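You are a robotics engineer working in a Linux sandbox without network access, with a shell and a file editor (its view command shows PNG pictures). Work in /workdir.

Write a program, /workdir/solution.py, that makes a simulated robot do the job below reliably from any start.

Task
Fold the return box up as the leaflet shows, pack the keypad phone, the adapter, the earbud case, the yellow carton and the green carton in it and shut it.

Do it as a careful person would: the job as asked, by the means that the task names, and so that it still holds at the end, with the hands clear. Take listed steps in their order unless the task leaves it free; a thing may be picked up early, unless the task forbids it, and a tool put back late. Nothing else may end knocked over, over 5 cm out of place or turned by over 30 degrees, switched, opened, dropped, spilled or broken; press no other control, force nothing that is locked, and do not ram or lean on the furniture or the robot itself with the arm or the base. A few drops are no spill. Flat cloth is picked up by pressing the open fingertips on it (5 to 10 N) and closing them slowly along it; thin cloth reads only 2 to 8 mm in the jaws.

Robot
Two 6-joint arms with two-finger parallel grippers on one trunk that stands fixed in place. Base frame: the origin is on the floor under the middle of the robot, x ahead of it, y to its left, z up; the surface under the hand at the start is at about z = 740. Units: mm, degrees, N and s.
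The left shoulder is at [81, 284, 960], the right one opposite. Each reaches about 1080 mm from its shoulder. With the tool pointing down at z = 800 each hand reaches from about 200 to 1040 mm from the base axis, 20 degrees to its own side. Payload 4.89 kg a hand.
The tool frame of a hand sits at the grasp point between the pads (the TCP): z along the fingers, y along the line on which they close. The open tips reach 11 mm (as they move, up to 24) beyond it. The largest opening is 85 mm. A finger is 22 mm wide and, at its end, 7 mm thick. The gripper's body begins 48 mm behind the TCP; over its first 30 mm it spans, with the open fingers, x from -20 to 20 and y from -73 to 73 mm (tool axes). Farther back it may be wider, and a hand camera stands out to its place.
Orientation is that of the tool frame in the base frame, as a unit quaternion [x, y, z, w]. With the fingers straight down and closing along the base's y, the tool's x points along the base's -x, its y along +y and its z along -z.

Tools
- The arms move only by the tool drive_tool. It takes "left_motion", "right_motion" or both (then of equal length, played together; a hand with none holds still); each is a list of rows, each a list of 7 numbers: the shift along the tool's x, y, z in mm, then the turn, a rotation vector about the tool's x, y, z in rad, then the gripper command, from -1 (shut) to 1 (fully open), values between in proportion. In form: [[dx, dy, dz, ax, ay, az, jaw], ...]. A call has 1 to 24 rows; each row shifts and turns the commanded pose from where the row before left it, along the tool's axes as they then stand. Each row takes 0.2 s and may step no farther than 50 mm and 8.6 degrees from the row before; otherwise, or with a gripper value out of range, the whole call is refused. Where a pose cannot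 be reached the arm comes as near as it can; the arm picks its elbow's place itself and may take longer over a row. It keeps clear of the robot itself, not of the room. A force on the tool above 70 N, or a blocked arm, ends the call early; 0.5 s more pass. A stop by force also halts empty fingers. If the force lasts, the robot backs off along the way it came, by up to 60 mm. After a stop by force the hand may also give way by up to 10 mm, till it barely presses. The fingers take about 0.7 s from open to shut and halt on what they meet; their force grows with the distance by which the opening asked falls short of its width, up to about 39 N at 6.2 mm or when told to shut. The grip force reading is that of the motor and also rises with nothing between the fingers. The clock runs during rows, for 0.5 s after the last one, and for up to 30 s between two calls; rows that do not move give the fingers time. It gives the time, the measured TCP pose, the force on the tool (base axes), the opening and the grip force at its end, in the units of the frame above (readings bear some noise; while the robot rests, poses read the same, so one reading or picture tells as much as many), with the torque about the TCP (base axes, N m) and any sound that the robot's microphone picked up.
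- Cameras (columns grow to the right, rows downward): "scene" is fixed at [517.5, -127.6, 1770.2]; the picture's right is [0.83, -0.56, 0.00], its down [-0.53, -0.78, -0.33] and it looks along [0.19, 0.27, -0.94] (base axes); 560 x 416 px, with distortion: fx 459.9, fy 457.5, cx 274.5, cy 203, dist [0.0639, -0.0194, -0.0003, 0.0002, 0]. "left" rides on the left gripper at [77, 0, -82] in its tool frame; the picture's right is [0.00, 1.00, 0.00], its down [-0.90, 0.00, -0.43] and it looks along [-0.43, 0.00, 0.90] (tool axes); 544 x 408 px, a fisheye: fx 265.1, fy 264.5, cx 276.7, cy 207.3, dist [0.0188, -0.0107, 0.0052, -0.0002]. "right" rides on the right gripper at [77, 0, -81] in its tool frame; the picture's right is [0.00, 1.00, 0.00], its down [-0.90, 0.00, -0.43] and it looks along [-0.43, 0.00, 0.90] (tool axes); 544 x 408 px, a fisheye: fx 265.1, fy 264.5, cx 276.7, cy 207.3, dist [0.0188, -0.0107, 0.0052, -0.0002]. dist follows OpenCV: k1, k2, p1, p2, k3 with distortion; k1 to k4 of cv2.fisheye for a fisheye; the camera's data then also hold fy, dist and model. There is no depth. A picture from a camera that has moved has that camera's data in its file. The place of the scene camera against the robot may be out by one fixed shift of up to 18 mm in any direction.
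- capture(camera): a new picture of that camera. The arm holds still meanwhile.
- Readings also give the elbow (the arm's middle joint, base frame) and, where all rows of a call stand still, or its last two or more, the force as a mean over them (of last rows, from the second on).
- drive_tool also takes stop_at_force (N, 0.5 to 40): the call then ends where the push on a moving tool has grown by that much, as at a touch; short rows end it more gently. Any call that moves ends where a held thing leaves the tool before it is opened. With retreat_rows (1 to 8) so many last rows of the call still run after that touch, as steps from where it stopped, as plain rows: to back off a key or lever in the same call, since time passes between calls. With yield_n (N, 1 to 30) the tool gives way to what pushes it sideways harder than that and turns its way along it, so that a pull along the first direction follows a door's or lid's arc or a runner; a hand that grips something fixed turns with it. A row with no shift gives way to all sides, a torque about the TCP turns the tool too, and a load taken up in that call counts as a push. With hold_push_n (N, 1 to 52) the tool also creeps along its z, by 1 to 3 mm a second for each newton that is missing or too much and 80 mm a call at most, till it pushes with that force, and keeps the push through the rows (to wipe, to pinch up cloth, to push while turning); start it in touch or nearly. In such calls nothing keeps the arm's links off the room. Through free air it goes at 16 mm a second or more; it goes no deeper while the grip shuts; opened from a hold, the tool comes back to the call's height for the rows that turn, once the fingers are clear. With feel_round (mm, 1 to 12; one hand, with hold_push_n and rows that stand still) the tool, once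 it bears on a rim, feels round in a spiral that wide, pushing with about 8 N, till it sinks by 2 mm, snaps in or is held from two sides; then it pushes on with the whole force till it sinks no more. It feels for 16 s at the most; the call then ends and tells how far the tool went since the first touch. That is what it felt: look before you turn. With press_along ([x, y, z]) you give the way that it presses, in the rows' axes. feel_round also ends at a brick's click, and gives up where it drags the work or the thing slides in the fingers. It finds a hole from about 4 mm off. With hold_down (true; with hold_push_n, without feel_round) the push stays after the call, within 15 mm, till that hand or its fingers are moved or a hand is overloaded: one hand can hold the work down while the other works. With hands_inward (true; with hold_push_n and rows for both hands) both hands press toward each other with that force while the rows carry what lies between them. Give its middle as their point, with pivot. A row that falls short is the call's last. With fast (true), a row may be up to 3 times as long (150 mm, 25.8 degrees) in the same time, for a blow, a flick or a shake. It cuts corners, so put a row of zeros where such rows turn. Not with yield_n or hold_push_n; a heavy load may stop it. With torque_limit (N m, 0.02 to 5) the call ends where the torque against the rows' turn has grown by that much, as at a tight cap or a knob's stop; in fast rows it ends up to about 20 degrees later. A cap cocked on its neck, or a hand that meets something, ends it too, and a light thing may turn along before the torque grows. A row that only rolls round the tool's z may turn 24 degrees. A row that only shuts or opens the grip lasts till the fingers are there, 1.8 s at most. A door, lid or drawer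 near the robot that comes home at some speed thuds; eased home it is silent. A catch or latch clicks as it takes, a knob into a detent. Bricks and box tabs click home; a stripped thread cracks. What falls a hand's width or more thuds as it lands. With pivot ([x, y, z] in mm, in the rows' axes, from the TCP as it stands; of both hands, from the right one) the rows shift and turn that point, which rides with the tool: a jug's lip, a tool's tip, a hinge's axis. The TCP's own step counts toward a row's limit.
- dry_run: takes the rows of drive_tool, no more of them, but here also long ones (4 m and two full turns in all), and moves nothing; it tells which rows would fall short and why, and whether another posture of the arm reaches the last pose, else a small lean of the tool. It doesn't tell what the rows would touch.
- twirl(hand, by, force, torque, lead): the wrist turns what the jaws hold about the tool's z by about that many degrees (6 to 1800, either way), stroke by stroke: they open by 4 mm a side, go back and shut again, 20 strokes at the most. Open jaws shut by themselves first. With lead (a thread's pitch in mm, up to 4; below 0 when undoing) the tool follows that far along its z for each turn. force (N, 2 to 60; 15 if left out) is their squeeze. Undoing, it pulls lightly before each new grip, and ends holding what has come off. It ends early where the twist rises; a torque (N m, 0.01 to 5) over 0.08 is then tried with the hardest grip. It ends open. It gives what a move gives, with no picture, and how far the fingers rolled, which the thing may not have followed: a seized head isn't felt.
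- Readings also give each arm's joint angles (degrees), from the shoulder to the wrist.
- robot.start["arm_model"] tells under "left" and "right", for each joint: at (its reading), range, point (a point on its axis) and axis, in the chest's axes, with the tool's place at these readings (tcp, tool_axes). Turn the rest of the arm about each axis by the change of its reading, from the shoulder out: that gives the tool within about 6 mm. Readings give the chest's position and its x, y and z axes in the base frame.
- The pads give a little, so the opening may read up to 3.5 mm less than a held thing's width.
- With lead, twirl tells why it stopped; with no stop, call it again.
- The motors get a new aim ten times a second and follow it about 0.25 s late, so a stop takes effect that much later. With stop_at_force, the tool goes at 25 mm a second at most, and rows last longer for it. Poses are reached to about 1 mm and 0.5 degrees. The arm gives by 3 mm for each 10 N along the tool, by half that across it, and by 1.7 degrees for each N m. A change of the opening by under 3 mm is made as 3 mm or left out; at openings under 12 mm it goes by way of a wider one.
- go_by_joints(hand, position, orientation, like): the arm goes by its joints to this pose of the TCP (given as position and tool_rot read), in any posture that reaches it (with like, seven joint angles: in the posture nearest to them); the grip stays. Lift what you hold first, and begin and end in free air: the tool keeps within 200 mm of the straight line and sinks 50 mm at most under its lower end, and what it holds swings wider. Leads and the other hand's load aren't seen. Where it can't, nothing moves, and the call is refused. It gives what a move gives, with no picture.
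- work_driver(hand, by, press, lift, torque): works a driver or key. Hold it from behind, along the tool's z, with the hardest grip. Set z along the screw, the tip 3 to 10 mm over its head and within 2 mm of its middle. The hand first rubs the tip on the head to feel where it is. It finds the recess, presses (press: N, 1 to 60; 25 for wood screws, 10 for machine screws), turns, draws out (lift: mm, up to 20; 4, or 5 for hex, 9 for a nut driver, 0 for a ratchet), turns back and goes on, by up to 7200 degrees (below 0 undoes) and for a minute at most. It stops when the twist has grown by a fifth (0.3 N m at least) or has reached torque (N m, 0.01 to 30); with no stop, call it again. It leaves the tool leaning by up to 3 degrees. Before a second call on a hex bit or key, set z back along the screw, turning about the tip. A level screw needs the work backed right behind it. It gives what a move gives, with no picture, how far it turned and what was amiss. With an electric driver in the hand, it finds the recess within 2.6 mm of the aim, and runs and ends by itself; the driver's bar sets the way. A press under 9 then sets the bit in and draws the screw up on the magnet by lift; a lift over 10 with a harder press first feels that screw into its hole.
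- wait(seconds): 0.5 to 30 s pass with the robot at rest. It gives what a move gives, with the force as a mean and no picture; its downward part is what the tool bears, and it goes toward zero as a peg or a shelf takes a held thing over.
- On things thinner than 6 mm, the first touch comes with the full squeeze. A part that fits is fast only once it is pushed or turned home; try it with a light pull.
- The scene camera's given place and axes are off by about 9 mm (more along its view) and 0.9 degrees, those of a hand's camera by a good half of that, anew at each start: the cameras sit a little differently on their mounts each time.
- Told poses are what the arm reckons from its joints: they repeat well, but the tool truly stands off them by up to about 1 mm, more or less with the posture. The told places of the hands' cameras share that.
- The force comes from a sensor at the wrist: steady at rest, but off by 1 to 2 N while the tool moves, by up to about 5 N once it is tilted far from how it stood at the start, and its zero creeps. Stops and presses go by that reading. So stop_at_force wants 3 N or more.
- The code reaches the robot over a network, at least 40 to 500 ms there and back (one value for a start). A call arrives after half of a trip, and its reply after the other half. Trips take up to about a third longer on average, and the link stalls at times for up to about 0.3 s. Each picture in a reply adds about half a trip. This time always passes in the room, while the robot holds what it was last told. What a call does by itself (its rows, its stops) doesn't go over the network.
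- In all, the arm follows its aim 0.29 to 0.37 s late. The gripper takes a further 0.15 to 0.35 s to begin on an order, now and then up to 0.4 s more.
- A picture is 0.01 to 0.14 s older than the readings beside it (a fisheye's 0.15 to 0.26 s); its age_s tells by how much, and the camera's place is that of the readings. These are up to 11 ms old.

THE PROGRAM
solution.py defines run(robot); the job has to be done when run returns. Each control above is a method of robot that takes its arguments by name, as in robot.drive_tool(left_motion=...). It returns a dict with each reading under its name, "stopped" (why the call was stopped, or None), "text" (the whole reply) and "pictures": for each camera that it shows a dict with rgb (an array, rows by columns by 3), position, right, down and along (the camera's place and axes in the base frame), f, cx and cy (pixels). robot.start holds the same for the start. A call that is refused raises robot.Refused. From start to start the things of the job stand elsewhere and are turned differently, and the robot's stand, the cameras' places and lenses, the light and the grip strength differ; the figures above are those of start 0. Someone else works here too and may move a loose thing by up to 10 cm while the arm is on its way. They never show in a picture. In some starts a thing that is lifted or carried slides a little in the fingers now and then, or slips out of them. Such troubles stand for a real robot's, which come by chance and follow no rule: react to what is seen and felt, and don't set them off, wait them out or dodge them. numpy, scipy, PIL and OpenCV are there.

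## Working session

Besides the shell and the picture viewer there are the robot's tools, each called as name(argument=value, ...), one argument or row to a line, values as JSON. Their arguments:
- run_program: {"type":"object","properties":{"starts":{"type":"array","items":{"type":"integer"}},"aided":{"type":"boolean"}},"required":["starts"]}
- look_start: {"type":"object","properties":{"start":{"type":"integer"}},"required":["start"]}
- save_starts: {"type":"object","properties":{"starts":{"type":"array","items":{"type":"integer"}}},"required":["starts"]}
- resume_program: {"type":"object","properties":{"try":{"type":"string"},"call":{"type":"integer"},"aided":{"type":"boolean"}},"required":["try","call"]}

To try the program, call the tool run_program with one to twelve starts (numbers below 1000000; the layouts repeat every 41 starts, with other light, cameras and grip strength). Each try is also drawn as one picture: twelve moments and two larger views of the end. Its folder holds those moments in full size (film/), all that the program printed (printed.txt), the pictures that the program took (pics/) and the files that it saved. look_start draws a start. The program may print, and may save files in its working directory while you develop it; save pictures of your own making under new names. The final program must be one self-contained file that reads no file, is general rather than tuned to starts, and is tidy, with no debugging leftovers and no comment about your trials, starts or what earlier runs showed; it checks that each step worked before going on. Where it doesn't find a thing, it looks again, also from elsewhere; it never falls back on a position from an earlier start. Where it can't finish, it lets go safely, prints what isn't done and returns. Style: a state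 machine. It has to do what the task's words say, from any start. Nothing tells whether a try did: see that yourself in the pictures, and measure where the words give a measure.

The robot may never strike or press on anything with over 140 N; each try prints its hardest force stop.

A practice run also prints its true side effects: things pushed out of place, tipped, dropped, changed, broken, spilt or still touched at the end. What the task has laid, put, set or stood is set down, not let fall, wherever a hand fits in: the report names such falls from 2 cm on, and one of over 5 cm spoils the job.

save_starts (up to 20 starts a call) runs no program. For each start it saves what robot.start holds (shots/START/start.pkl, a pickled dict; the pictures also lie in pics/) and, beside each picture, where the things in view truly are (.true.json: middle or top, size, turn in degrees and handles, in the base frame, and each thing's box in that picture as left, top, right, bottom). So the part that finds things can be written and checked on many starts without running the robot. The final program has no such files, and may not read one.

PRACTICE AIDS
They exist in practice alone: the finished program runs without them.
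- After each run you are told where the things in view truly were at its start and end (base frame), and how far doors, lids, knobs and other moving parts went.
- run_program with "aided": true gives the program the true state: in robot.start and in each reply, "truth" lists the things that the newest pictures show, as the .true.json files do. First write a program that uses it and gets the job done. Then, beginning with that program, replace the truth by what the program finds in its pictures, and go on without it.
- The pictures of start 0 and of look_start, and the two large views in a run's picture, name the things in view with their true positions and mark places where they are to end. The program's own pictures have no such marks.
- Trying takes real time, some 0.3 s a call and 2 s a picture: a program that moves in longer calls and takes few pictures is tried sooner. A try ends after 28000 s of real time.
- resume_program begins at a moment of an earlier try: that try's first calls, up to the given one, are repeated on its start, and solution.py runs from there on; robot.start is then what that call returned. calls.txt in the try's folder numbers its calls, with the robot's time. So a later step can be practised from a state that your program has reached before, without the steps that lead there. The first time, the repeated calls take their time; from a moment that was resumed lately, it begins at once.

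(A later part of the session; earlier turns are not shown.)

```bash
cd /workdir && cat src/c_fold.py
```

```text
# --------------------------------------------------------------------------------------------- folding

RESTING_TILT = 41.0  # between tray and lid, once the back wall is creased


def wall_point(wall, top, inner, distance, push=0.0):
    """(Y, z) on the inner wall's outer face, or push deep in it, for these angles of the three front creases."""
    links = ((41.1, wall), (6.7, wall + top), (distance, wall + top + inner), (1.5 - push, wall + top + inner - 90))
    return [-60.6, 1.5] + sum(length * ray(angle) for length, angle in links) * [-1, 1]


def lid_point(back, lid, distance):
    """(Y, z) on the lid's outer face for these angles of the two back creases."""
    return [60.6, 1.5] + 41 * ray(back) + distance * ray(back + lid) + 1.5 * ray(back + lid - 90)


def height_over(arm, pose):
    return arm.pose.place[2] - pose.place[2]


def feel_table(arm, pose_at):
    """The height at which the fingertips meet the table; 0 beyond its edge. pose_at takes their height."""
    floor = height_over(arm, pose_at(0)) if arm.touch(pose_at(-4), 3) else 0.0
    if floor > 2.5:
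        raise Trouble("something lies beside the blank's edge")
    return floor


def slide_blank(rig, course, heading):
    """Takes the flat blank lightly between a fingertip of each hand and guides it through the frames of course.

    heading is the way, in the box frame, from the left finger's edge to the right one's.
    """
    edges = {0: (161.8, 25), 90: (0, 246), 180: (-161.8, 25), 270: (0, -146.5)}
    floors = dict.fromkeys(rig.arms, 0.0)

    def pose_at(arm, box, out, z):
        edge = Frame(*box.to_base(edges[(heading + 90 - 90 * arm.side) % 360]), box.yaw + heading)
        return edge.finger((out * arm.side, 0, floors[arm] + z), 0, (0, -12), (-arm.side, -1))

    def both(*stations):
        return {arm: [pose_at(arm, *station) for station in stations] for arm in rig.arms}

    first, last = course[0], course[-1]
    rig.travel(both((first, 9, 90), (first, 9, 25)))
    for arm in rig.arms:
        floors[arm] = feel_table(arm, lambda z: pose_at(arm, first, 9, z))
    rig.move(both((first, 9, 1), (first, -2, 1)), step=3, dwell=1)
    rig.move(both(*((box, -2, 1) for box in course)), dwell=2)
    rig.move(both((last, 3, 1), (last, 8, 3), (last, 8, 70)))


def bear_on(arm, pose_at, height, force):
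    """Sets the fingertips on card that lies at this height, and keeps pressing; pose_at takes their height."""
    arm.travel(pose_at(max(height + 50, 90)))
    arm.move(pose_at(height + 21))
    if not arm.touch(pose_at(height - 10)) or abs(height_over(arm, pose_at(height))) > 8:
        raise Trouble("the card isn't where it should be held")
    arm.hold_down(force)


def hold_flat(arm, box, spot):
    """Holds the blank on the table at this spot of the arm's own half, the wrist leaning out of the other's way."""
    x, y, spin = spot
    bear_on(arm, lambda z: box.finger((x * arm.side, y, z), spin * arm.side, (20 * arm.side, 0), (arm.side, 0)),
            CARD, 40)


def hold_front_wall(arm, box):
    bear_on(arm, lambda z: box.finger((20 * arm.side, -52, z), 0, (0, -42), (0, 1)), 50, 20)


def catch_edge(arm, pose_at, edge, force):
    """Presses the side of a fingertip on the cut edge of a flat panel, so that friction can lift the panel.

    pose_at takes the finger's distance out and its height. Returns both as they are then, and whether
    the edge was felt.
    """
    arm.travel(pose_at(edge + 7, 70))
    arm.move(pose_at(edge + 7, 22))
    floor = feel_table(arm, lambda z: pose_at(edge + 7, z))
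    outward, unloaded = pose_at(1, 0).place - pose_at(0, 0).place, arm.force
    arm.move(pose_at(edge + 7, floor - 0.6), pose_at(edge + 2, floor - 0.6), step=3)
    for depth in force / SIDE_STIFFNESS + 0.3 + np.arange(0, 9, 2):
        arm.move(pose_at(edge - depth, floor - 0.6), step=3)
        if (arm.force - unloaded) @ outward > force - 2:
            return edge - depth, floor, True
    return edge - force / SIDE_STIFFNESS, floor, False


def fold_over(arm, pose_at, length, force, last):
    """Turns a panel from flat over to the angle last; returns the finger's pose for any angle.

    pose_at takes the finger's distance from the crease and its height. A first small lift leaves
    the edge standing off the table, so that the finger then gets a safe hold under it.
    """
    def arc(angle):
        if angle > 90:
            out, z = (length - 6) * ray(angle) + 1.5 * ray(angle - 90)
            return pose_at(out, floor + 1.5 + z)
        preload = (length - reach) * np.interp(angle, [0, 30, 60], [1, 0.9, 0])
        return pose_at(length * cos(angle) + 1.5 * sin(angle) - preload,
                       floor + min(length * (sin(angle) - angle / 320) - 0.5, 0.75 * length))

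    reach, floor, _ = catch_edge(arm, pose_at, length, force)
    arm.move(*[arc(angle) for angle in (0, 2, 5, 8, 12, 16, 22, 27, 32)], dwell=5)
    arm.move(pose_at(length + 6, floor + 12), pose_at(length + 6, floor - 0.3), pose_at(length + 2, floor - 0.3),
             arc(0), step=4)
    angles = (4, 10, 16, 22, 30, 40, 50, 60, 75, 90, 105, 120, 135, 150, 160)
    arm.move(*[arc(angle) for angle in angles if angle < last], arc(last))
    return arc


def beside(arm, box, crease, y):
    """The finger's pose beside a side wall or wing, for a distance from its crease and a height."""
    return lambda out, z: box.finger((arm.side * (crease + out), y, z), 90 * arm.side, rim=(-arm.side, 0))


def crease_side(arm, box):
    """Presses the side wall far over, since it springs back by nearly half."""
    arc = fold_over(arm, beside(arm, box, 121.6, 0), 40.2, 9, 145)
    arm.hold_down(22)
    arm.rig.wait(3)
    arm.take_aim_from_reading()
    arm.holding_down = False
    arm.move(arc(135), arc(120), arc(100), shifted(arc(90), UP * 20), shifted(arc(60), UP * 35))


def crease_wing(arm, box):
    arc = fold_over(arm, beside(arm, box, 117.1, 162), 32.9, 11, 178)
    arm.move(arm.aim, dwell=15)
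    arm.move(arc(150), arc(135), arc(120), arc(100), shifted(arc(80), UP * 25), shifted(arc(80), UP * 45))


def crease_flap(arm, box):
    """Creases the flap only lightly: it holds the lid shut by springing against the front wall."""
    def pose_at(out, z):
        return box.finger((75 * arm.side, 212.6 + out, z), 0, (22 * arm.side, -10), (arm.side, -1))

    arc = fold_over(arm, pose_at, 33.4, 15, 110)
    loaded = arm.force
    arm.move(arc(90), arc(70), arc(50), shifted(arc(35), UP * 15), shifted(arc(50), UP * 60))
    if np.linalg.norm(loaded - arm.force) < 2.5:
        raise Trouble("the flap slipped off the finger")


def crease_ear(arm, box, end):
    """Sweeps the front (end -1) or back (end 1) ear of a standing side wall in and far round.

    The finger rises and draws outward on the way, which keeps the ear's tip up out of the tab's slot.
    """
    def pose_at(angle, above=0):
        normal = ray(angle)
        radius, z, lean = (np.interp(angle, [45, 110, 140], values) for values in ([37, 27, 33], [6, 16, 6], [8, 8, 0]))
        place = [121.6, 57.2] + radius * ray(angle + 90) + normal * (1.4 + abs(normal) @ FINGER_HALF)
        return box.finger((*place * [arm.side, end], z + above), 90 * arm.side, (lean * arm.side, 0))

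    arm.travel(pose_at(-75, 55))
    arm.move(pose_at(-75, 10), *[pose_at(angle) for angle in range(-75, 46, 15)])
    if arm.move(*[pose_at(angle) for angle in (60, 75, 90, 105, 120, 135)], stop_at_force=10):
        arm.move(pose_at(60), pose_at(30))
        raise Trouble("an ear caught on something")
    arm.move(pose_at(150), pose_at(158), dwell=10 if end > 0 else 5)
    arm.move(*[pose_at(angle) for angle in (140, 120, 100, 80, 60)], pose_at(60, 55))


def lift_front_wall(arm, box):
    """Lifts the front wall by the inner wall's side edge, so that it stays high enough for a finger to get under it."""
    def pose_at(out, floor, angle=0):
        bend = np.interp(angle, [0, 10, 25, 55], [0, 2.5, 5, 6])
        y, z = wall_point(angle, bend, bend, 21)
        return box.finger((arm.side * out, y, floor + z), 90 * arm.side, rim=(-arm.side, 1))

    reach, floor, felt = catch_edge(arm, pose_at, 116.8, 12)
    if not felt:
        return arm.move(pose_at(130, floor), pose_at(130, floor + 70))
    angles = (1, 3, 5, 8, 12, 16, 20, 25, 30, 37, 45, 52, 60, 68, 76, 82, 88)
    arm.move(*[pose_at(reach - min(angle, 20) / 20, floor - 0.5, angle) for angle in (*angles, 80, 70, 60, 50)],
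             pose_at(130, floor + 5, 50), pose_at(130, floor + 45, 50))


def roll_front_wall(arm, box):
    """One finger stands the front wall up, the other rolls the inner wall over the ears."""
    def jaws(front, rear):
        return box.jaws(40 * arm.side, front, rear, arm.side)

    def push(wall, top, inner, opening, depth=0):
        lower = np.interp(wall + top + inner, [125, 145], [1, 0])
        rear = wall_point(wall, top, inner, 27 + 3 * lower, depth) - 7 * lower * ray(45)
        return jaws(rear - opening * ray(45), rear)

    arm.travel(jaws((-165, 70), (-155, 80)))
    arm.move(jaws((-168, 8), (-158, 18)), push(17, 0, 0, 14))
    unloaded = arm.force
    arm.move(*[push(*stage) for stage in ((30, 0, 0, 14), (42, 0, 0, 14), (55, 3, 2, 18), (70, 6, 4, 24), (85, 8, 7, 30, 1),
                                          (88, 20, 10, 36, 2), (86, 35, 12, 38, 2), (84, 50, 12, 40, 2))])
    if np.linalg.norm(arm.force - unloaded) < 2.5:
        raise Trouble("the front wall isn't on the fingers")
    for front, *rear in ((-67, -34, 53), (-67, -38, 50), (-67, -40, 48), (-66, -38, 43), (-64.5, -36, 36.5),
                         (-63.6, -35, 30), (-63.6, -36.5, 25), (-63.6, -39.5, 21.5)):
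        arm.move(jaws((front, 20), rear))
        if arm.force[2] > 28:
            raise Trouble("the inner wall doesn't go down")
    arm.move(*[jaws((-62.6, z), (-34, z)) for z in (20, 12, 4)], step=4)


def pinch_front_wall(arm, helper, box):
    """Squeezes the inner wall home. Its tabs scrape over the bottom, so a weak grip needs the other hand's help."""
    def helping(z, opening):
        return box.finger((80 * helper.side, -63.5 + max(opening, 13) / 2, z), 90 * helper.side,
                          (12 * helper.side, 0), (helper.side, 0))._replace(opening=opening)

    for opening in (22, 17, 13, 0):
        pose = box.jaws(40 * arm.side, (-62.6, 4), (max(opening, 9) - 62.6, 4), arm.side)
        arm.move(pose._replace(opening=opening), dwell=3)
    hands = [arm]
    if arm.width > 11.5:
        hands.append(helper)
        arm.move(pose._replace(place=arm.pose.place, opening=0))
        helper.lift(70)
        helper.travel(helping(75, 34))
        helper.move(shifted(helping(75, 34), box.turn.apply([0, -3, 0])), helping(4, 30), step=15)
        helper.move(helping(4, 20), dwell=3)
        helper.move(helping(4, 0), dwell=5)
        arm.rig.move({hand: [shifted(hand.aim, box.turn.apply([0, -2, 0]))] for hand in hands}, dwell=5)
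    home = arm.width < 11.5
    arm.rig.move({hand: [hand.pose._replace(opening=30)] for hand in hands}, dwell=2)
    arm.rig.move({hand: [shifted(hand.aim, UP * 65)] for hand in hands})
    if not home:
        raise Trouble("the inner wall doesn't go home")


def seat_tabs(arm, box, x):
    """Presses the top of the rolled wall, which drives its tabs into their slots."""
    def pose_at(z):
        return box.finger((x, -52, z), 90 * arm.side)

    arm.travel(pose_at(70))
    arm.move(pose_at(56))
    if arm.touch(pose_at(38)) and arm.rig.clicks < 2:
        arm.move(shifted(arm.aim, -7 * UP), step=2)
    arm.move(pose_at(70))


def tray_point(tilt, ahead, above):
    """(Y, z) of the point that lies so far ahead of and above the back wall's crease while the tray is level."""
    return [60.6, 1.5] + ahead * ray(180 - tilt) + above * ray(90 - tilt)


def crease_back_wall(arm, box):
    """With the lid held flat, pushes the tray up till it is square to the back wall. It then stays half tipped."""
    def pose_at(tilt, out):
        return box.finger((40 * arm.side, *tray_point(tilt, 122.1 + out, 32)), 0, (0, tilt / 2 - 45), (0, 1))

    arm.travel(pose_at(50, 50), pose_at(20, 40), pose_at(0, 15))
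    arm.touch(pose_at(0, -4))
    arm.move(*[pose_at(tilt, -4) for tilt in (0, 2, 4, 7, 10, 15, 20, 25, 30, 37, 45, 52, 60, 68, 76, 82, 88)], dwell=10)
    arm.move(*[pose_at(tilt, -3) for tilt in (80, 72, 64, 56)], pose_at(50, -1), pose_at(45, 2), pose_at(45, 40))


def level_tray(arm, box):
    """Takes the tipped tray by a side wall and sets it down on its bottom, which raises the lid."""
    def pose_at(tilt, opening, back=0):
        turn = box.attitude(0, (0, tilt - 21))
        return Pose(box.to_base((121.2 * arm.side, *tray_point(tilt, 75, 42))) - turn.apply(UP * back), turn, opening)

    arm.travel(pose_at(RESTING_TILT, 30, 110), pose_at(RESTING_TILT, 30, 40))
    if arm.touch(pose_at(RESTING_TILT, 30), 5):
        raise Trouble("the side wall isn't where it should be")
    arm.grip(0)
    if not 1 < arm.width < 7:
        raise Trouble("the side wall isn't in the fingers")
    arm.move(*[pose_at(tilt, 0) for tilt in np.linspace(RESTING_TILT, 0, 12)], dwell=2)
    arm.grip(26)
    arm.move(pose_at(0, 26, 40), shifted(pose_at(0, 26, 40), UP * 60))


def lid_finger(box, point, x=5, lean=(22, 0)):
    return box.finger((x, *point), 0, lean, (1, -1))


def swing_lid(arm, box):
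    """Pushes the lid over from behind till it hangs two thirds shut, then keeps it there from near its hinge."""
    arm.travel(lid_finger(box, (100, 190), 40, (28, 0)))
    arm.move(*[lid_finger(box, point, 40, (28, 0)) for point in ((185, 170), (185, 85))])
    arm.move(*[lid_finger(box, lid_point(back, 0, 111) - [0, 15], x, (lean, 0))
               for back, x, lean in ((55, 40, 28), (65, 30, 26), (75, 20, 24), (85, 10, 22))])
    arm.move(*[lid_finger(box, lid_point(90, lid, distance))
               for lid, distance in ((0, 95), (10, 90), (20, 85), (30, 80), (40, 80), (50, 80), (60, 80))])
    arm.move(lid_finger(box, lid_point(90, 60, 60) - [0, 1], lean=(22, 5)),
             lid_finger(box, lid_point(90, 62, 40) - [0, 3], lean=(22, 12)))


def tuck_flap(left, right, box):
    """The left finger bends the flap in behind the front wall while the right one lowers the lid."""
    def tucking(y, z):
        return box.finger((0, y, z), 0, (-23, -4), (-1, 1))

    def lowering(depth):
        return lid_finger(box, lid_point(90, 67, 40) - [0, depth], lean=(22, 12))

    left.take_aim_from_reading()
    left.holding_down = False
    left.move(*[shifted(left.aim, box.turn.apply(shift)) for shift in ([0, -15, 15], [0, -40, 25])])
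    right.move(lowering(3))
    left.travel(tucking(-85, 61))
    left.move(*[tucking(*point) for point in ((-68, 61), (-62, 54), (-56, 49), (-50, 48), (-43, 48))], step=5)
    right.move(lowering(6), lowering(10), lowering(14), step=2)
    left.move(tucking(-60, 52), tucking(-66, 80), step=10)
    right.move(lowering(17), step=2)
    left.move(tucking(-34, 80), tucking(-34, 62))
    left.touch(tucking(-34, 42), 12)
    right.take_aim_from_reading()
    right.move(shifted(right.aim, UP * 10), shifted(right.aim, box.turn.apply([80, 0, 80])))
    left.rig.wait(4)
    left.move(tucking(-34, 50), tucking(-34, 80), step=4)


def carry(arm, way, end):
    """Takes the load along the way and lowers it toward end; tells whether it got all the way down."""
    width = arm.width
    for pose in way:
        arm.travel(pose._replace(opening=0))
        if arm.width < width - 6:
            raise Trouble(f"the {arm.load.name} slipped out of the fingers")
    arm.touch(shifted(end, -5 * UP)._replace(opening=0), 4)
    if arm.width < width - 6:
        raise Trouble(f"the {arm.load.name} slipped out of the fingers")
    return height_over(arm, end) < 9


def release(arm):
    arm.load = None
    arm.grip(min(arm.width + 10, FULL_OPENING))
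    arm.move(shifted(arm.aim, UP * 30), shifted(arm.aim, UP * 85))


def draw_along(arm, pose, shift):
    """Sets the fingertips on a thing's top, at about this pose, and draws it by shift."""
    if not arm.touch(shifted(pose, -12 * UP), 3):
        raise Trouble("there is nothing under the fingertips")
    down = [float(value) for value in arm.aim.turn.inv().apply(-UP)]
    arm.move(*[arm.aim] * 5, shifted(arm.aim, shift), step=5, hold_push_n=5, press_along=down)
    arm.lift(70)
```

```bash
cd /workdir && sed -n 1,340p src/d_job.py
```

```text
# --------------------------------------------------------------------------------------------- the job

BLANK_MIDDLE = (0, 48)
WORK_ZONE = np.array([(135, -180), (200, -110), (200, 200), (135, 280),  # where the fingers work on the box
                      (-135, 280), (-200, 200), (-200, -110), (-135, -180)])
TRAY = np.array([(-124, -63), (124, -63), (124, 62), (-124, 62)])
ON_BOTTOM, ON_LID = (52, 10, 0), (20, 160, 90)  # X, Y and spin of a hand that holds the blank down
VIEWS = {ON_BOTTOM: (80, 10, 180, 0), ON_LID: (80, 60, 200, -14)}  # the other fingertips' X, Y, z and lean
OVER_TRAY = (0, 40, 200, 0)

# The right half of the box as blocks: from X, to X, from Y, to Y and height.
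FLAT_BLOCKS = ((0, 162, -110, 110, 4), (0, 150, -150, 246, 4))
HALF_FOLDED_BLOCKS = (*FLAT_BLOCKS, (0, 124, -110, 110, 118), (0, 122, 110, 246, 36))
OPEN_BLOCKS = ((119.5, 128, -63, 60, 43), (0, 124, -63, -51.5, 46), (82, 124, 55, 64, 43), (100, 126, 85, 195, 150),
               (0, 122, 62, 80, 22), (0, 122, 80, 105, 47), (0, 122, 105, 130, 72), (0, 122, 130, 195, 150))

STEER_SLANT = 52.0   # how far the line between the hands may turn from the base's y
GRIP_HEIGHT = 4.5    # of the fingertips over the foot of a gripped thing
CARRY_HEIGHT = 49.0  # of a thing's foot over the table as it passes over the walls

Grasp = namedtuple("Grasp", "arm axis pose hover")
Block = namedtuple("Block", "frame low high")


def hand_points(pose):
    """Points on the skin of a hand's fingers, body and camera."""
    half, tip = pose.opening / 2, tip_reach(pose.opening)
    parts = [patch((-11, 0, 11), (-half - wide, half + wide), (tip - back,))
             for back, wide in ((0, 0), (0, 8), (15, 11), (25, 16), (35, 22))]
    parts += [patch((-20, 20), range(-72, 73, 24), (-48,)), patch((55, 77, 100), (-25, 0, 25), (-62, -100))]
    return pose.place + pose.turn.apply(np.concatenate(parts, 1)[0])


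def swept_by_hand(poses):
    """Points that the hand passes through on its way through these poses."""
    return np.concatenate([hand_points(pose._replace(place=place)) for leg in zip(poses, poses[1:]) for pose in leg
                           for place in np.linspace(leg[0].place, leg[1].place, 12)])


def box_blocks(frame, halves, spare=0.0):
    return [Block(frame, (min(x0 * side, x1 * side) - spare, y0 - spare, -np.inf),
                  (max(x0 * side, x1 * side) + spare, y1 + spare, height))
            for x0, x1, y0, y1, height in halves for side in (-1, 1)]


def item_block(item):
    half = np.array(item.size[:2]) / 2 + 3
    return Block(item.frame, (*-half, -np.inf), (*half, item.size[2]))


def strikes(points, block):
    local = block.frame.to_local(points)
    return ((local > block.low) & (local < block.high)).all(1).any()


def cells_of(points):
    cells = np.round((points[:, :2] - GRID[0, 0]) / CELL).astype(int)
    return tuple(np.clip(cells, 0, np.array(GRID.shape[:2]) - 1).T)


class Job:
    """The state machine. Each state does one step, checks it and returns the name of the next state."""

    STEPS = {
        "survey": "finding the blank and the things",
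        "regroup": "looking the table over again",
        "clear": "clearing room for the blank",
        "steer": "sliding the blank in front of the robot",
        "sides": "folding up the sides",
        "ears": "folding in the ears",
        "front_wall": "rolling the front wall in",
        "back_wall": "folding up the back wall",
        "flap": "folding the lid's flap",
        "wings": "folding the lid's wings",
        "level": "setting the tray down",
        "pack": "packing the things",
        "shut": "shutting the lid",
    }
    WORK_ON_BLANK = ("steer", "sides", "ears", "front_wall", "back_wall", "flap", "wings", "level")
    VISITS_ALLOWED = Counter(regroup=4, clear=30, steer=8, pack=30) + Counter(dict.fromkeys(STEPS, 5))

    def __init__(self, robot):
        self.rig = Rig(robot)
        self.left, self.right = self.rig.arms
        self.mounts = {arm.name: np.zeros(6) for arm in self.rig.arms}
        self.items = things_to_pack()
        self.rims = both(*FLAT_BLANK, "flat front wall", "flat back wall")  # those that show against the table
        self.done = set()  # the folds made so far
        self.stands_open = False  # on its bottom, with the lid raised
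        self.box = self.goal = self.table = self.spot_held = None
        self.state, self.state_after_clearing = "survey", "steer"

    def run(self):
        visits = Counter()
        while self.state:
            visits[self.state] += 1
            if visits[self.state] > self.VISITS_ALLOWED[self.state]:
                self.let_go()
                return self.report()
            try:
                self.state = self.step()
            except (Trouble, self.rig.robot.Refused) as trouble:
                print(f"Trouble in {self.STEPS[self.state]}: {trouble}")
                if not self.let_go():
                    return self.report()
                if self.state in self.WORK_ON_BLANK:
                    self.state, self.state_after_clearing = "regroup", "steer" if self.lies_flat() else self.state
        print("The box is folded, packed and shut.")

    def step(self):
        return getattr(self, self.state)()

    def report(self):
        steps = list(self.STEPS)
        first = self.state_after_clearing if self.state in ("regroup", "clear") else self.state
        print("Not done:", "; ".join(self.STEPS[state] for state in steps[steps.index(first):] if state != "regroup"))
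        print("Not in the box:", ", ".join(item.name for item in self.items if not item.packed) or "nothing")

    def lies_flat(self):
        return both("side") <= self.rims

    # Hands

    def withdraw(self, *arms):
        """Lifts the hands and takes them out to their sides, unless they are there."""
        rests = {arm: [Pose(np.array([560.0, -380 * arm.side, 980]), attitude(), 0)] for arm in arms}
        rests = {arm: path for arm, path in rests.items() if np.linalg.norm(arm.aim.place - path[0].place) > 5}
        for arm in rests:
            if arm.holding_down or arm.aim.place[2] < TABLE_Z + 100:
                arm.lift(max(TABLE_Z + 105 - arm.pose.place[2], 20))
            if arm.aim.place[2] < TABLE_Z + 180:
                x, y, _ = arm.aim.place
                arm.travel(arm.aim._replace(place=np.array([min(x, 850), y, TABLE_Z + 185])))
        if rests:
            self.rig.travel(rests)

    def let_go(self):
        """Sets down or frees whatever the hands have, and withdraws them; tells whether that worked."""
        for _ in range(3):
            try:
                self.rig.wait(1)
                for arm in sorted(self.rig.arms, key=lambda arm: arm.holding_down):
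                    arm.take_aim_from_reading()
                    item, arm.load = arm.load, None
                    if item:
                        item.frame = Frame(*arm.aim.place[:2], TABLE_Z, item.frame.yaw)
                    if arm.aim.opening == 0 and arm.width > 1:
                        if item and arm.width > 14:
                            arm.touch(shifted(arm.aim, UP * min(TABLE_Z + 22 - arm.aim.place[2], -1)))
                        arm.grip(min(arm.width + 12, FULL_OPENING))
                    self.withdraw(arm)
                return True
            except (Trouble, self.rig.robot.Refused) as trouble:
                print("Trouble in letting go:", trouble)
        return False

    # Eyes

    def look(self, *arms):
        self.rig.wait(0.5)
        return [Picture(self.rig.robot.capture(camera=arm.name)["pictures"][arm.name], self.mounts[arm.name])
                for arm in arms]

    def overviews(self):
        """Yields ever more pictures of the whole table, from ever other places."""
        pictures = []
        for views in (((620, 250, 1080, 0, 0), (760, 270, 1050, 0, -24)),
                      ((600, 330, 1020, 70, 0), (780, 330, 1000, 70, -10)),
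                      ((520, 170, 1100, 0, -15), (700, 400, 1000, -40, -20))):
            for x, y, z, spin, lean in views:
                self.rig.travel({arm: [Pose(np.array([x, -y * arm.side, z], float),
                                            attitude(spin * arm.side, (lean, 0)), 0)] for arm in self.rig.arms})
                pictures += self.look(*self.rig.arms)
            yield pictures

    def fit_box(self, pictures):
        """Brings the box's frame up to date; tells whether the pictures showed the box."""
        outline = box_outline(self.rims)
        for guess in (lambda: self.box, lambda: sweep_for_box(pictures, outline, self.box)):
            frame, seen = fit_outline(pictures, outline, guess())
            if pins_down(outline, seen) > 6 and share_bare(pictures, outline, frame) < 0.1:
                self.box = frame
                return True
        return False

    def viewpoint(self, arm, view):
        x, y, z, lean = view
        squared = Frame(*self.box.to_base(BLANK_MIDDLE), self.goal.yaw)
        return arm.within_reach(squared.finger((x * arm.side, y - BLANK_MIDDLE[1], z), 0, (0, lean)))

    def watch_box(self, arm, view):
        """Looks at the box from above with this hand, and returns the picture."""
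        for farther in ((0, 0, 0, 0), (40, -30, 50, 0), (90, 10, 70, 0)):
            arm.travel(*self.way_over_lid(arm.aim, self.viewpoint(arm, np.add(view, farther))))
            pictures = self.look(arm)
            if self.fit_box(pictures):
                return pictures[0]
        if not any(other.holding_down for other in self.rig.arms):
            self.withdraw(arm)
            if any(self.fit_box(pictures) for pictures in self.overviews()):
                raise Trouble("the box was moved")
        raise Trouble("the box can't be made out")

    def shows_table(self, picture, points, side=1):
        """Whether no card hides the table at or behind these points of the box's frame, so far as the table goes."""
        points = self.box.to_base(points[0] * [side, 1, 1])
        behind = picture.place + (points - picture.place) * (picture.place[2] - TABLE_Z) / (picture.place[2] - points[:, 2:])
        points = points[None, self.table[cells_of(behind - [6, 0, 0])]]
        return not points.size or picture.shows("table", points).mean() > 0.4 and picture.shows("card", points).mean() < 0.15

    def around(self, item, region):
        """The region without the other items, in whose dark parts a black item might be seen by mistake."""
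        others = [other.footprint() for other in self.items if other is not item and other.frame]
        return region & ~on_map(*others, margin=12) if item.colour == "black" else region

    def find_item(self, item, pictures):
        """Looks for the item all over the table in these pictures; tells whether it is there."""
        fits = [(*item.search(picture, self.around(item, self.table)), picture) for picture in pictures]
        fits = [(score - np.linalg.norm(picture.place - frame.origin) / 2500, frame)
                for frame, score, picture in fits if score > (0.62 if item.colour == "black" else 0.3)]
        if fits:
            item.frame = max(fits, key=lambda fit: fit[0])[1]
        return bool(fits)

    def search_table(self, items, pictures):
        """Looks for the items in these pictures, then from ever other places; returns those that it doesn't find."""
        missing = [item for item in items if not self.find_item(item, pictures)]
        if missing:
            self.withdraw(*self.rig.arms)
            for pictures in self.overviews():
                missing = [item for item in missing if not self.find_item(item, pictures)]
                if not missing:
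                    break
            self.withdraw(*self.rig.arms)
        return missing

    def find_items(self, items, pictures=()):
        if missing := self.search_table(items, pictures):
            raise Trouble("not found: " + ", ".join(item.name for item in missing))

    def in_tray(self, item, margin=0.0):
        return self.stands_open and (abs(self.box.to_local(item.frame.origin)[:2]) < TRAY[2] + margin).all()

    def inspect(self, item, picture):
        """Finds an item that was set or has fallen in the tray, and notes whether it lies in its berth."""
        tray = on_map(self.box.to_base(TRAY))
        frame, score = item.search(picture, tray, TABLE_Z + CARD)
        if item.colour == "black" and score < 0.55:
            if not item.packed and self.search_table([item], [picture]):
                print(f"The {item.name} fell over the box and isn't on the table: it is taken to lie in the box.")
                item.packed = True
        elif not frame:
            item.packed = False
            self.find_items([item], [picture])
            item.packed = item.lies_in_berth(self.box)
        elif score > 0.5 or not item.packed:
            item.frame = frame
            item.packed = item.lies_in_berth(self.box)
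            beneath = on_map(*(other.footprint() for other in self.items if other.packed and other is not item))
            if not item.packed and beneath[cells_of(frame.origin[None])].all():
                item.frame = item.search(picture, tray, TABLE_Z + CARD + 17.5)[0] or frame

    # Picking and placing

    def blocks(self, item, spare=None):
        """All that stands about the item. With spare, the box as it will stand for packing, grown by so much."""
        blocks = [item_block(other) for other in self.items if other is not item]
        if spare is None and not self.stands_open:
            return blocks + box_blocks(self.box, FLAT_BLOCKS if self.lies_flat() else HALF_FOLDED_BLOCKS)
        return blocks + box_blocks(self.goal if self.lies_flat() else self.box, OPEN_BLOCKS, spare or 0.0)

    def is_free(self, points, blocks):
        """Whether these points keep off the blocks and off whatever stands at the back of the table."""
        unknown = (~self.table[cells_of(points)] & (points[:, 0] > self.goal.origin[0]) & (abs(points[:, 1]) < 470)
                   & (points[:, 2] < TABLE_Z + 150))
        return not unknown.any() and not any(strikes(points, block) for block in blocks)

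    def plan_grasp(self, item, frame, spare=None):
        """The best way to take the item if it lay at frame, or None.

        With spare it is to be packed: the tool must then be upright, and close as the berth needs it.
        """
        blocks, options = self.blocks(item, spare), []
        tilts = (0, 10, -10, 18, -18, 26, -26, 32, -32) if spare is None else (0,)
        for arm, axis, flip, tilt, slack in product(self.rig.arms, (0, 1), (0, 180), tilts, (14, 9)):
            spin = wrap(frame.yaw + 90 * axis - 90 + flip)
            if item.size[axis] + 9 > FULL_OPENING or abs(spin) > 125 or spare is not None and axis != item.grip_axis:
                continue
            turn = attitude(spin, tilt * ray(spin))
            tips = frame.origin + UP * (GRIP_HEIGHT + 11 * abs(sin(tilt)))
            pose = Pose(tips - turn.apply(UP * tip_reach(item.size[axis])), turn, min(item.size[axis] + slack, FULL_OPENING))
            hover = shifted(pose, turn.apply([-20, 0, -85]))
            reach = min(arm.reach_margin(pose), arm.reach_margin(hover))
            if reach > 14 + (spare or 0) / 2:
                cost = (3 * abs(tilt) + abs(spin) / 10 + max(0, arm.side * frame.origin[1]) + max(0, 40 - reach)
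                        + 20 * (axis != item.grip_axis) - 10 * slack)
                options.append((cost, Grasp(arm, axis, pose, hover)))
        return next((grasp for _, grasp in sorted(options, key=lambda option: option[0])
                     if self.is_free(np.concatenate([hand_points(grasp.pose), hand_points(grasp.hover)]), blocks)), None)

    def way_over_lid(self, start, end):
        """The poses that take an empty hand to end without its brushing the raised lid."""
        lid = Block(self.box, (-140, 60, -np.inf), (140, 210, 165))
        if not self.stands_open or not strikes(swept_by_hand([start, end]), lid):
            return [end]
        return [*(shifted(pose, UP * max(0, TABLE_Z + 190 - pose.place[2])) for pose in (start, end)), end]

    def way_round_box(self, item, start, end):
        """The poses that take a loaded hand to end at one height, round the raised lid if that is in the way."""
        ways = [[end]]
        for out in (215, 260):
            x = out * np.sign(self.box.to_local(start.place)[0])
            ways.append([*(start._replace(place=self.box.to_base((x, *self.box.to_local(pose.place)[1:])))
                           for pose in (start, end)), end])
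        lid = [block for block in self.blocks(item) if block.high[2] > 100]
        room = max(item.size) - 30
        return next((way for way in ways if not any(
            strikes(swept_by_hand([pose._replace(opening=room) for pose in (start, *way)]), block) for block in lid)), ways[0])

    def pick(self, item, spare=None):
        """Looks at the item from close by and grips it. Returns the grasp, or None if it lies otherwise than thought."""
        grasp = self.plan_grasp(item, item.frame, spare)
        arm, expected = grasp.arm, item.frame
        item.attempts += 1
        self.withdraw(self.rig.arm(-arm.side))
        arm.travel(*self.way_over_lid(arm.aim, grasp.hover))
        picture, = self.look(arm)
        frame, score = item.search(picture, on_map(item.footprint(), margin=40), expected.origin[2])
        if score < (0.3 if self.in_tray(item) and item.colour != "black" else 0.45):
            if not self.in_tray(item):
                self.find_items([item], [picture])
            raise Trouble(f"the {item.name} isn't where it was")
        item.frame = frame
        grasp = self.plan_grasp(item, frame, spare)
        if (not grasp or grasp.arm is not arm or np.linalg.norm(frame.origin - expected.origin) > 15
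                or np.degrees((grasp.pose.turn * arm.aim.turn.inv()).magnitude()) > 30):
            return None
        arm.travel(shifted(grasp.pose, grasp.pose.turn.apply(-UP * (45 if self.in_tray(item) else 26))))
```

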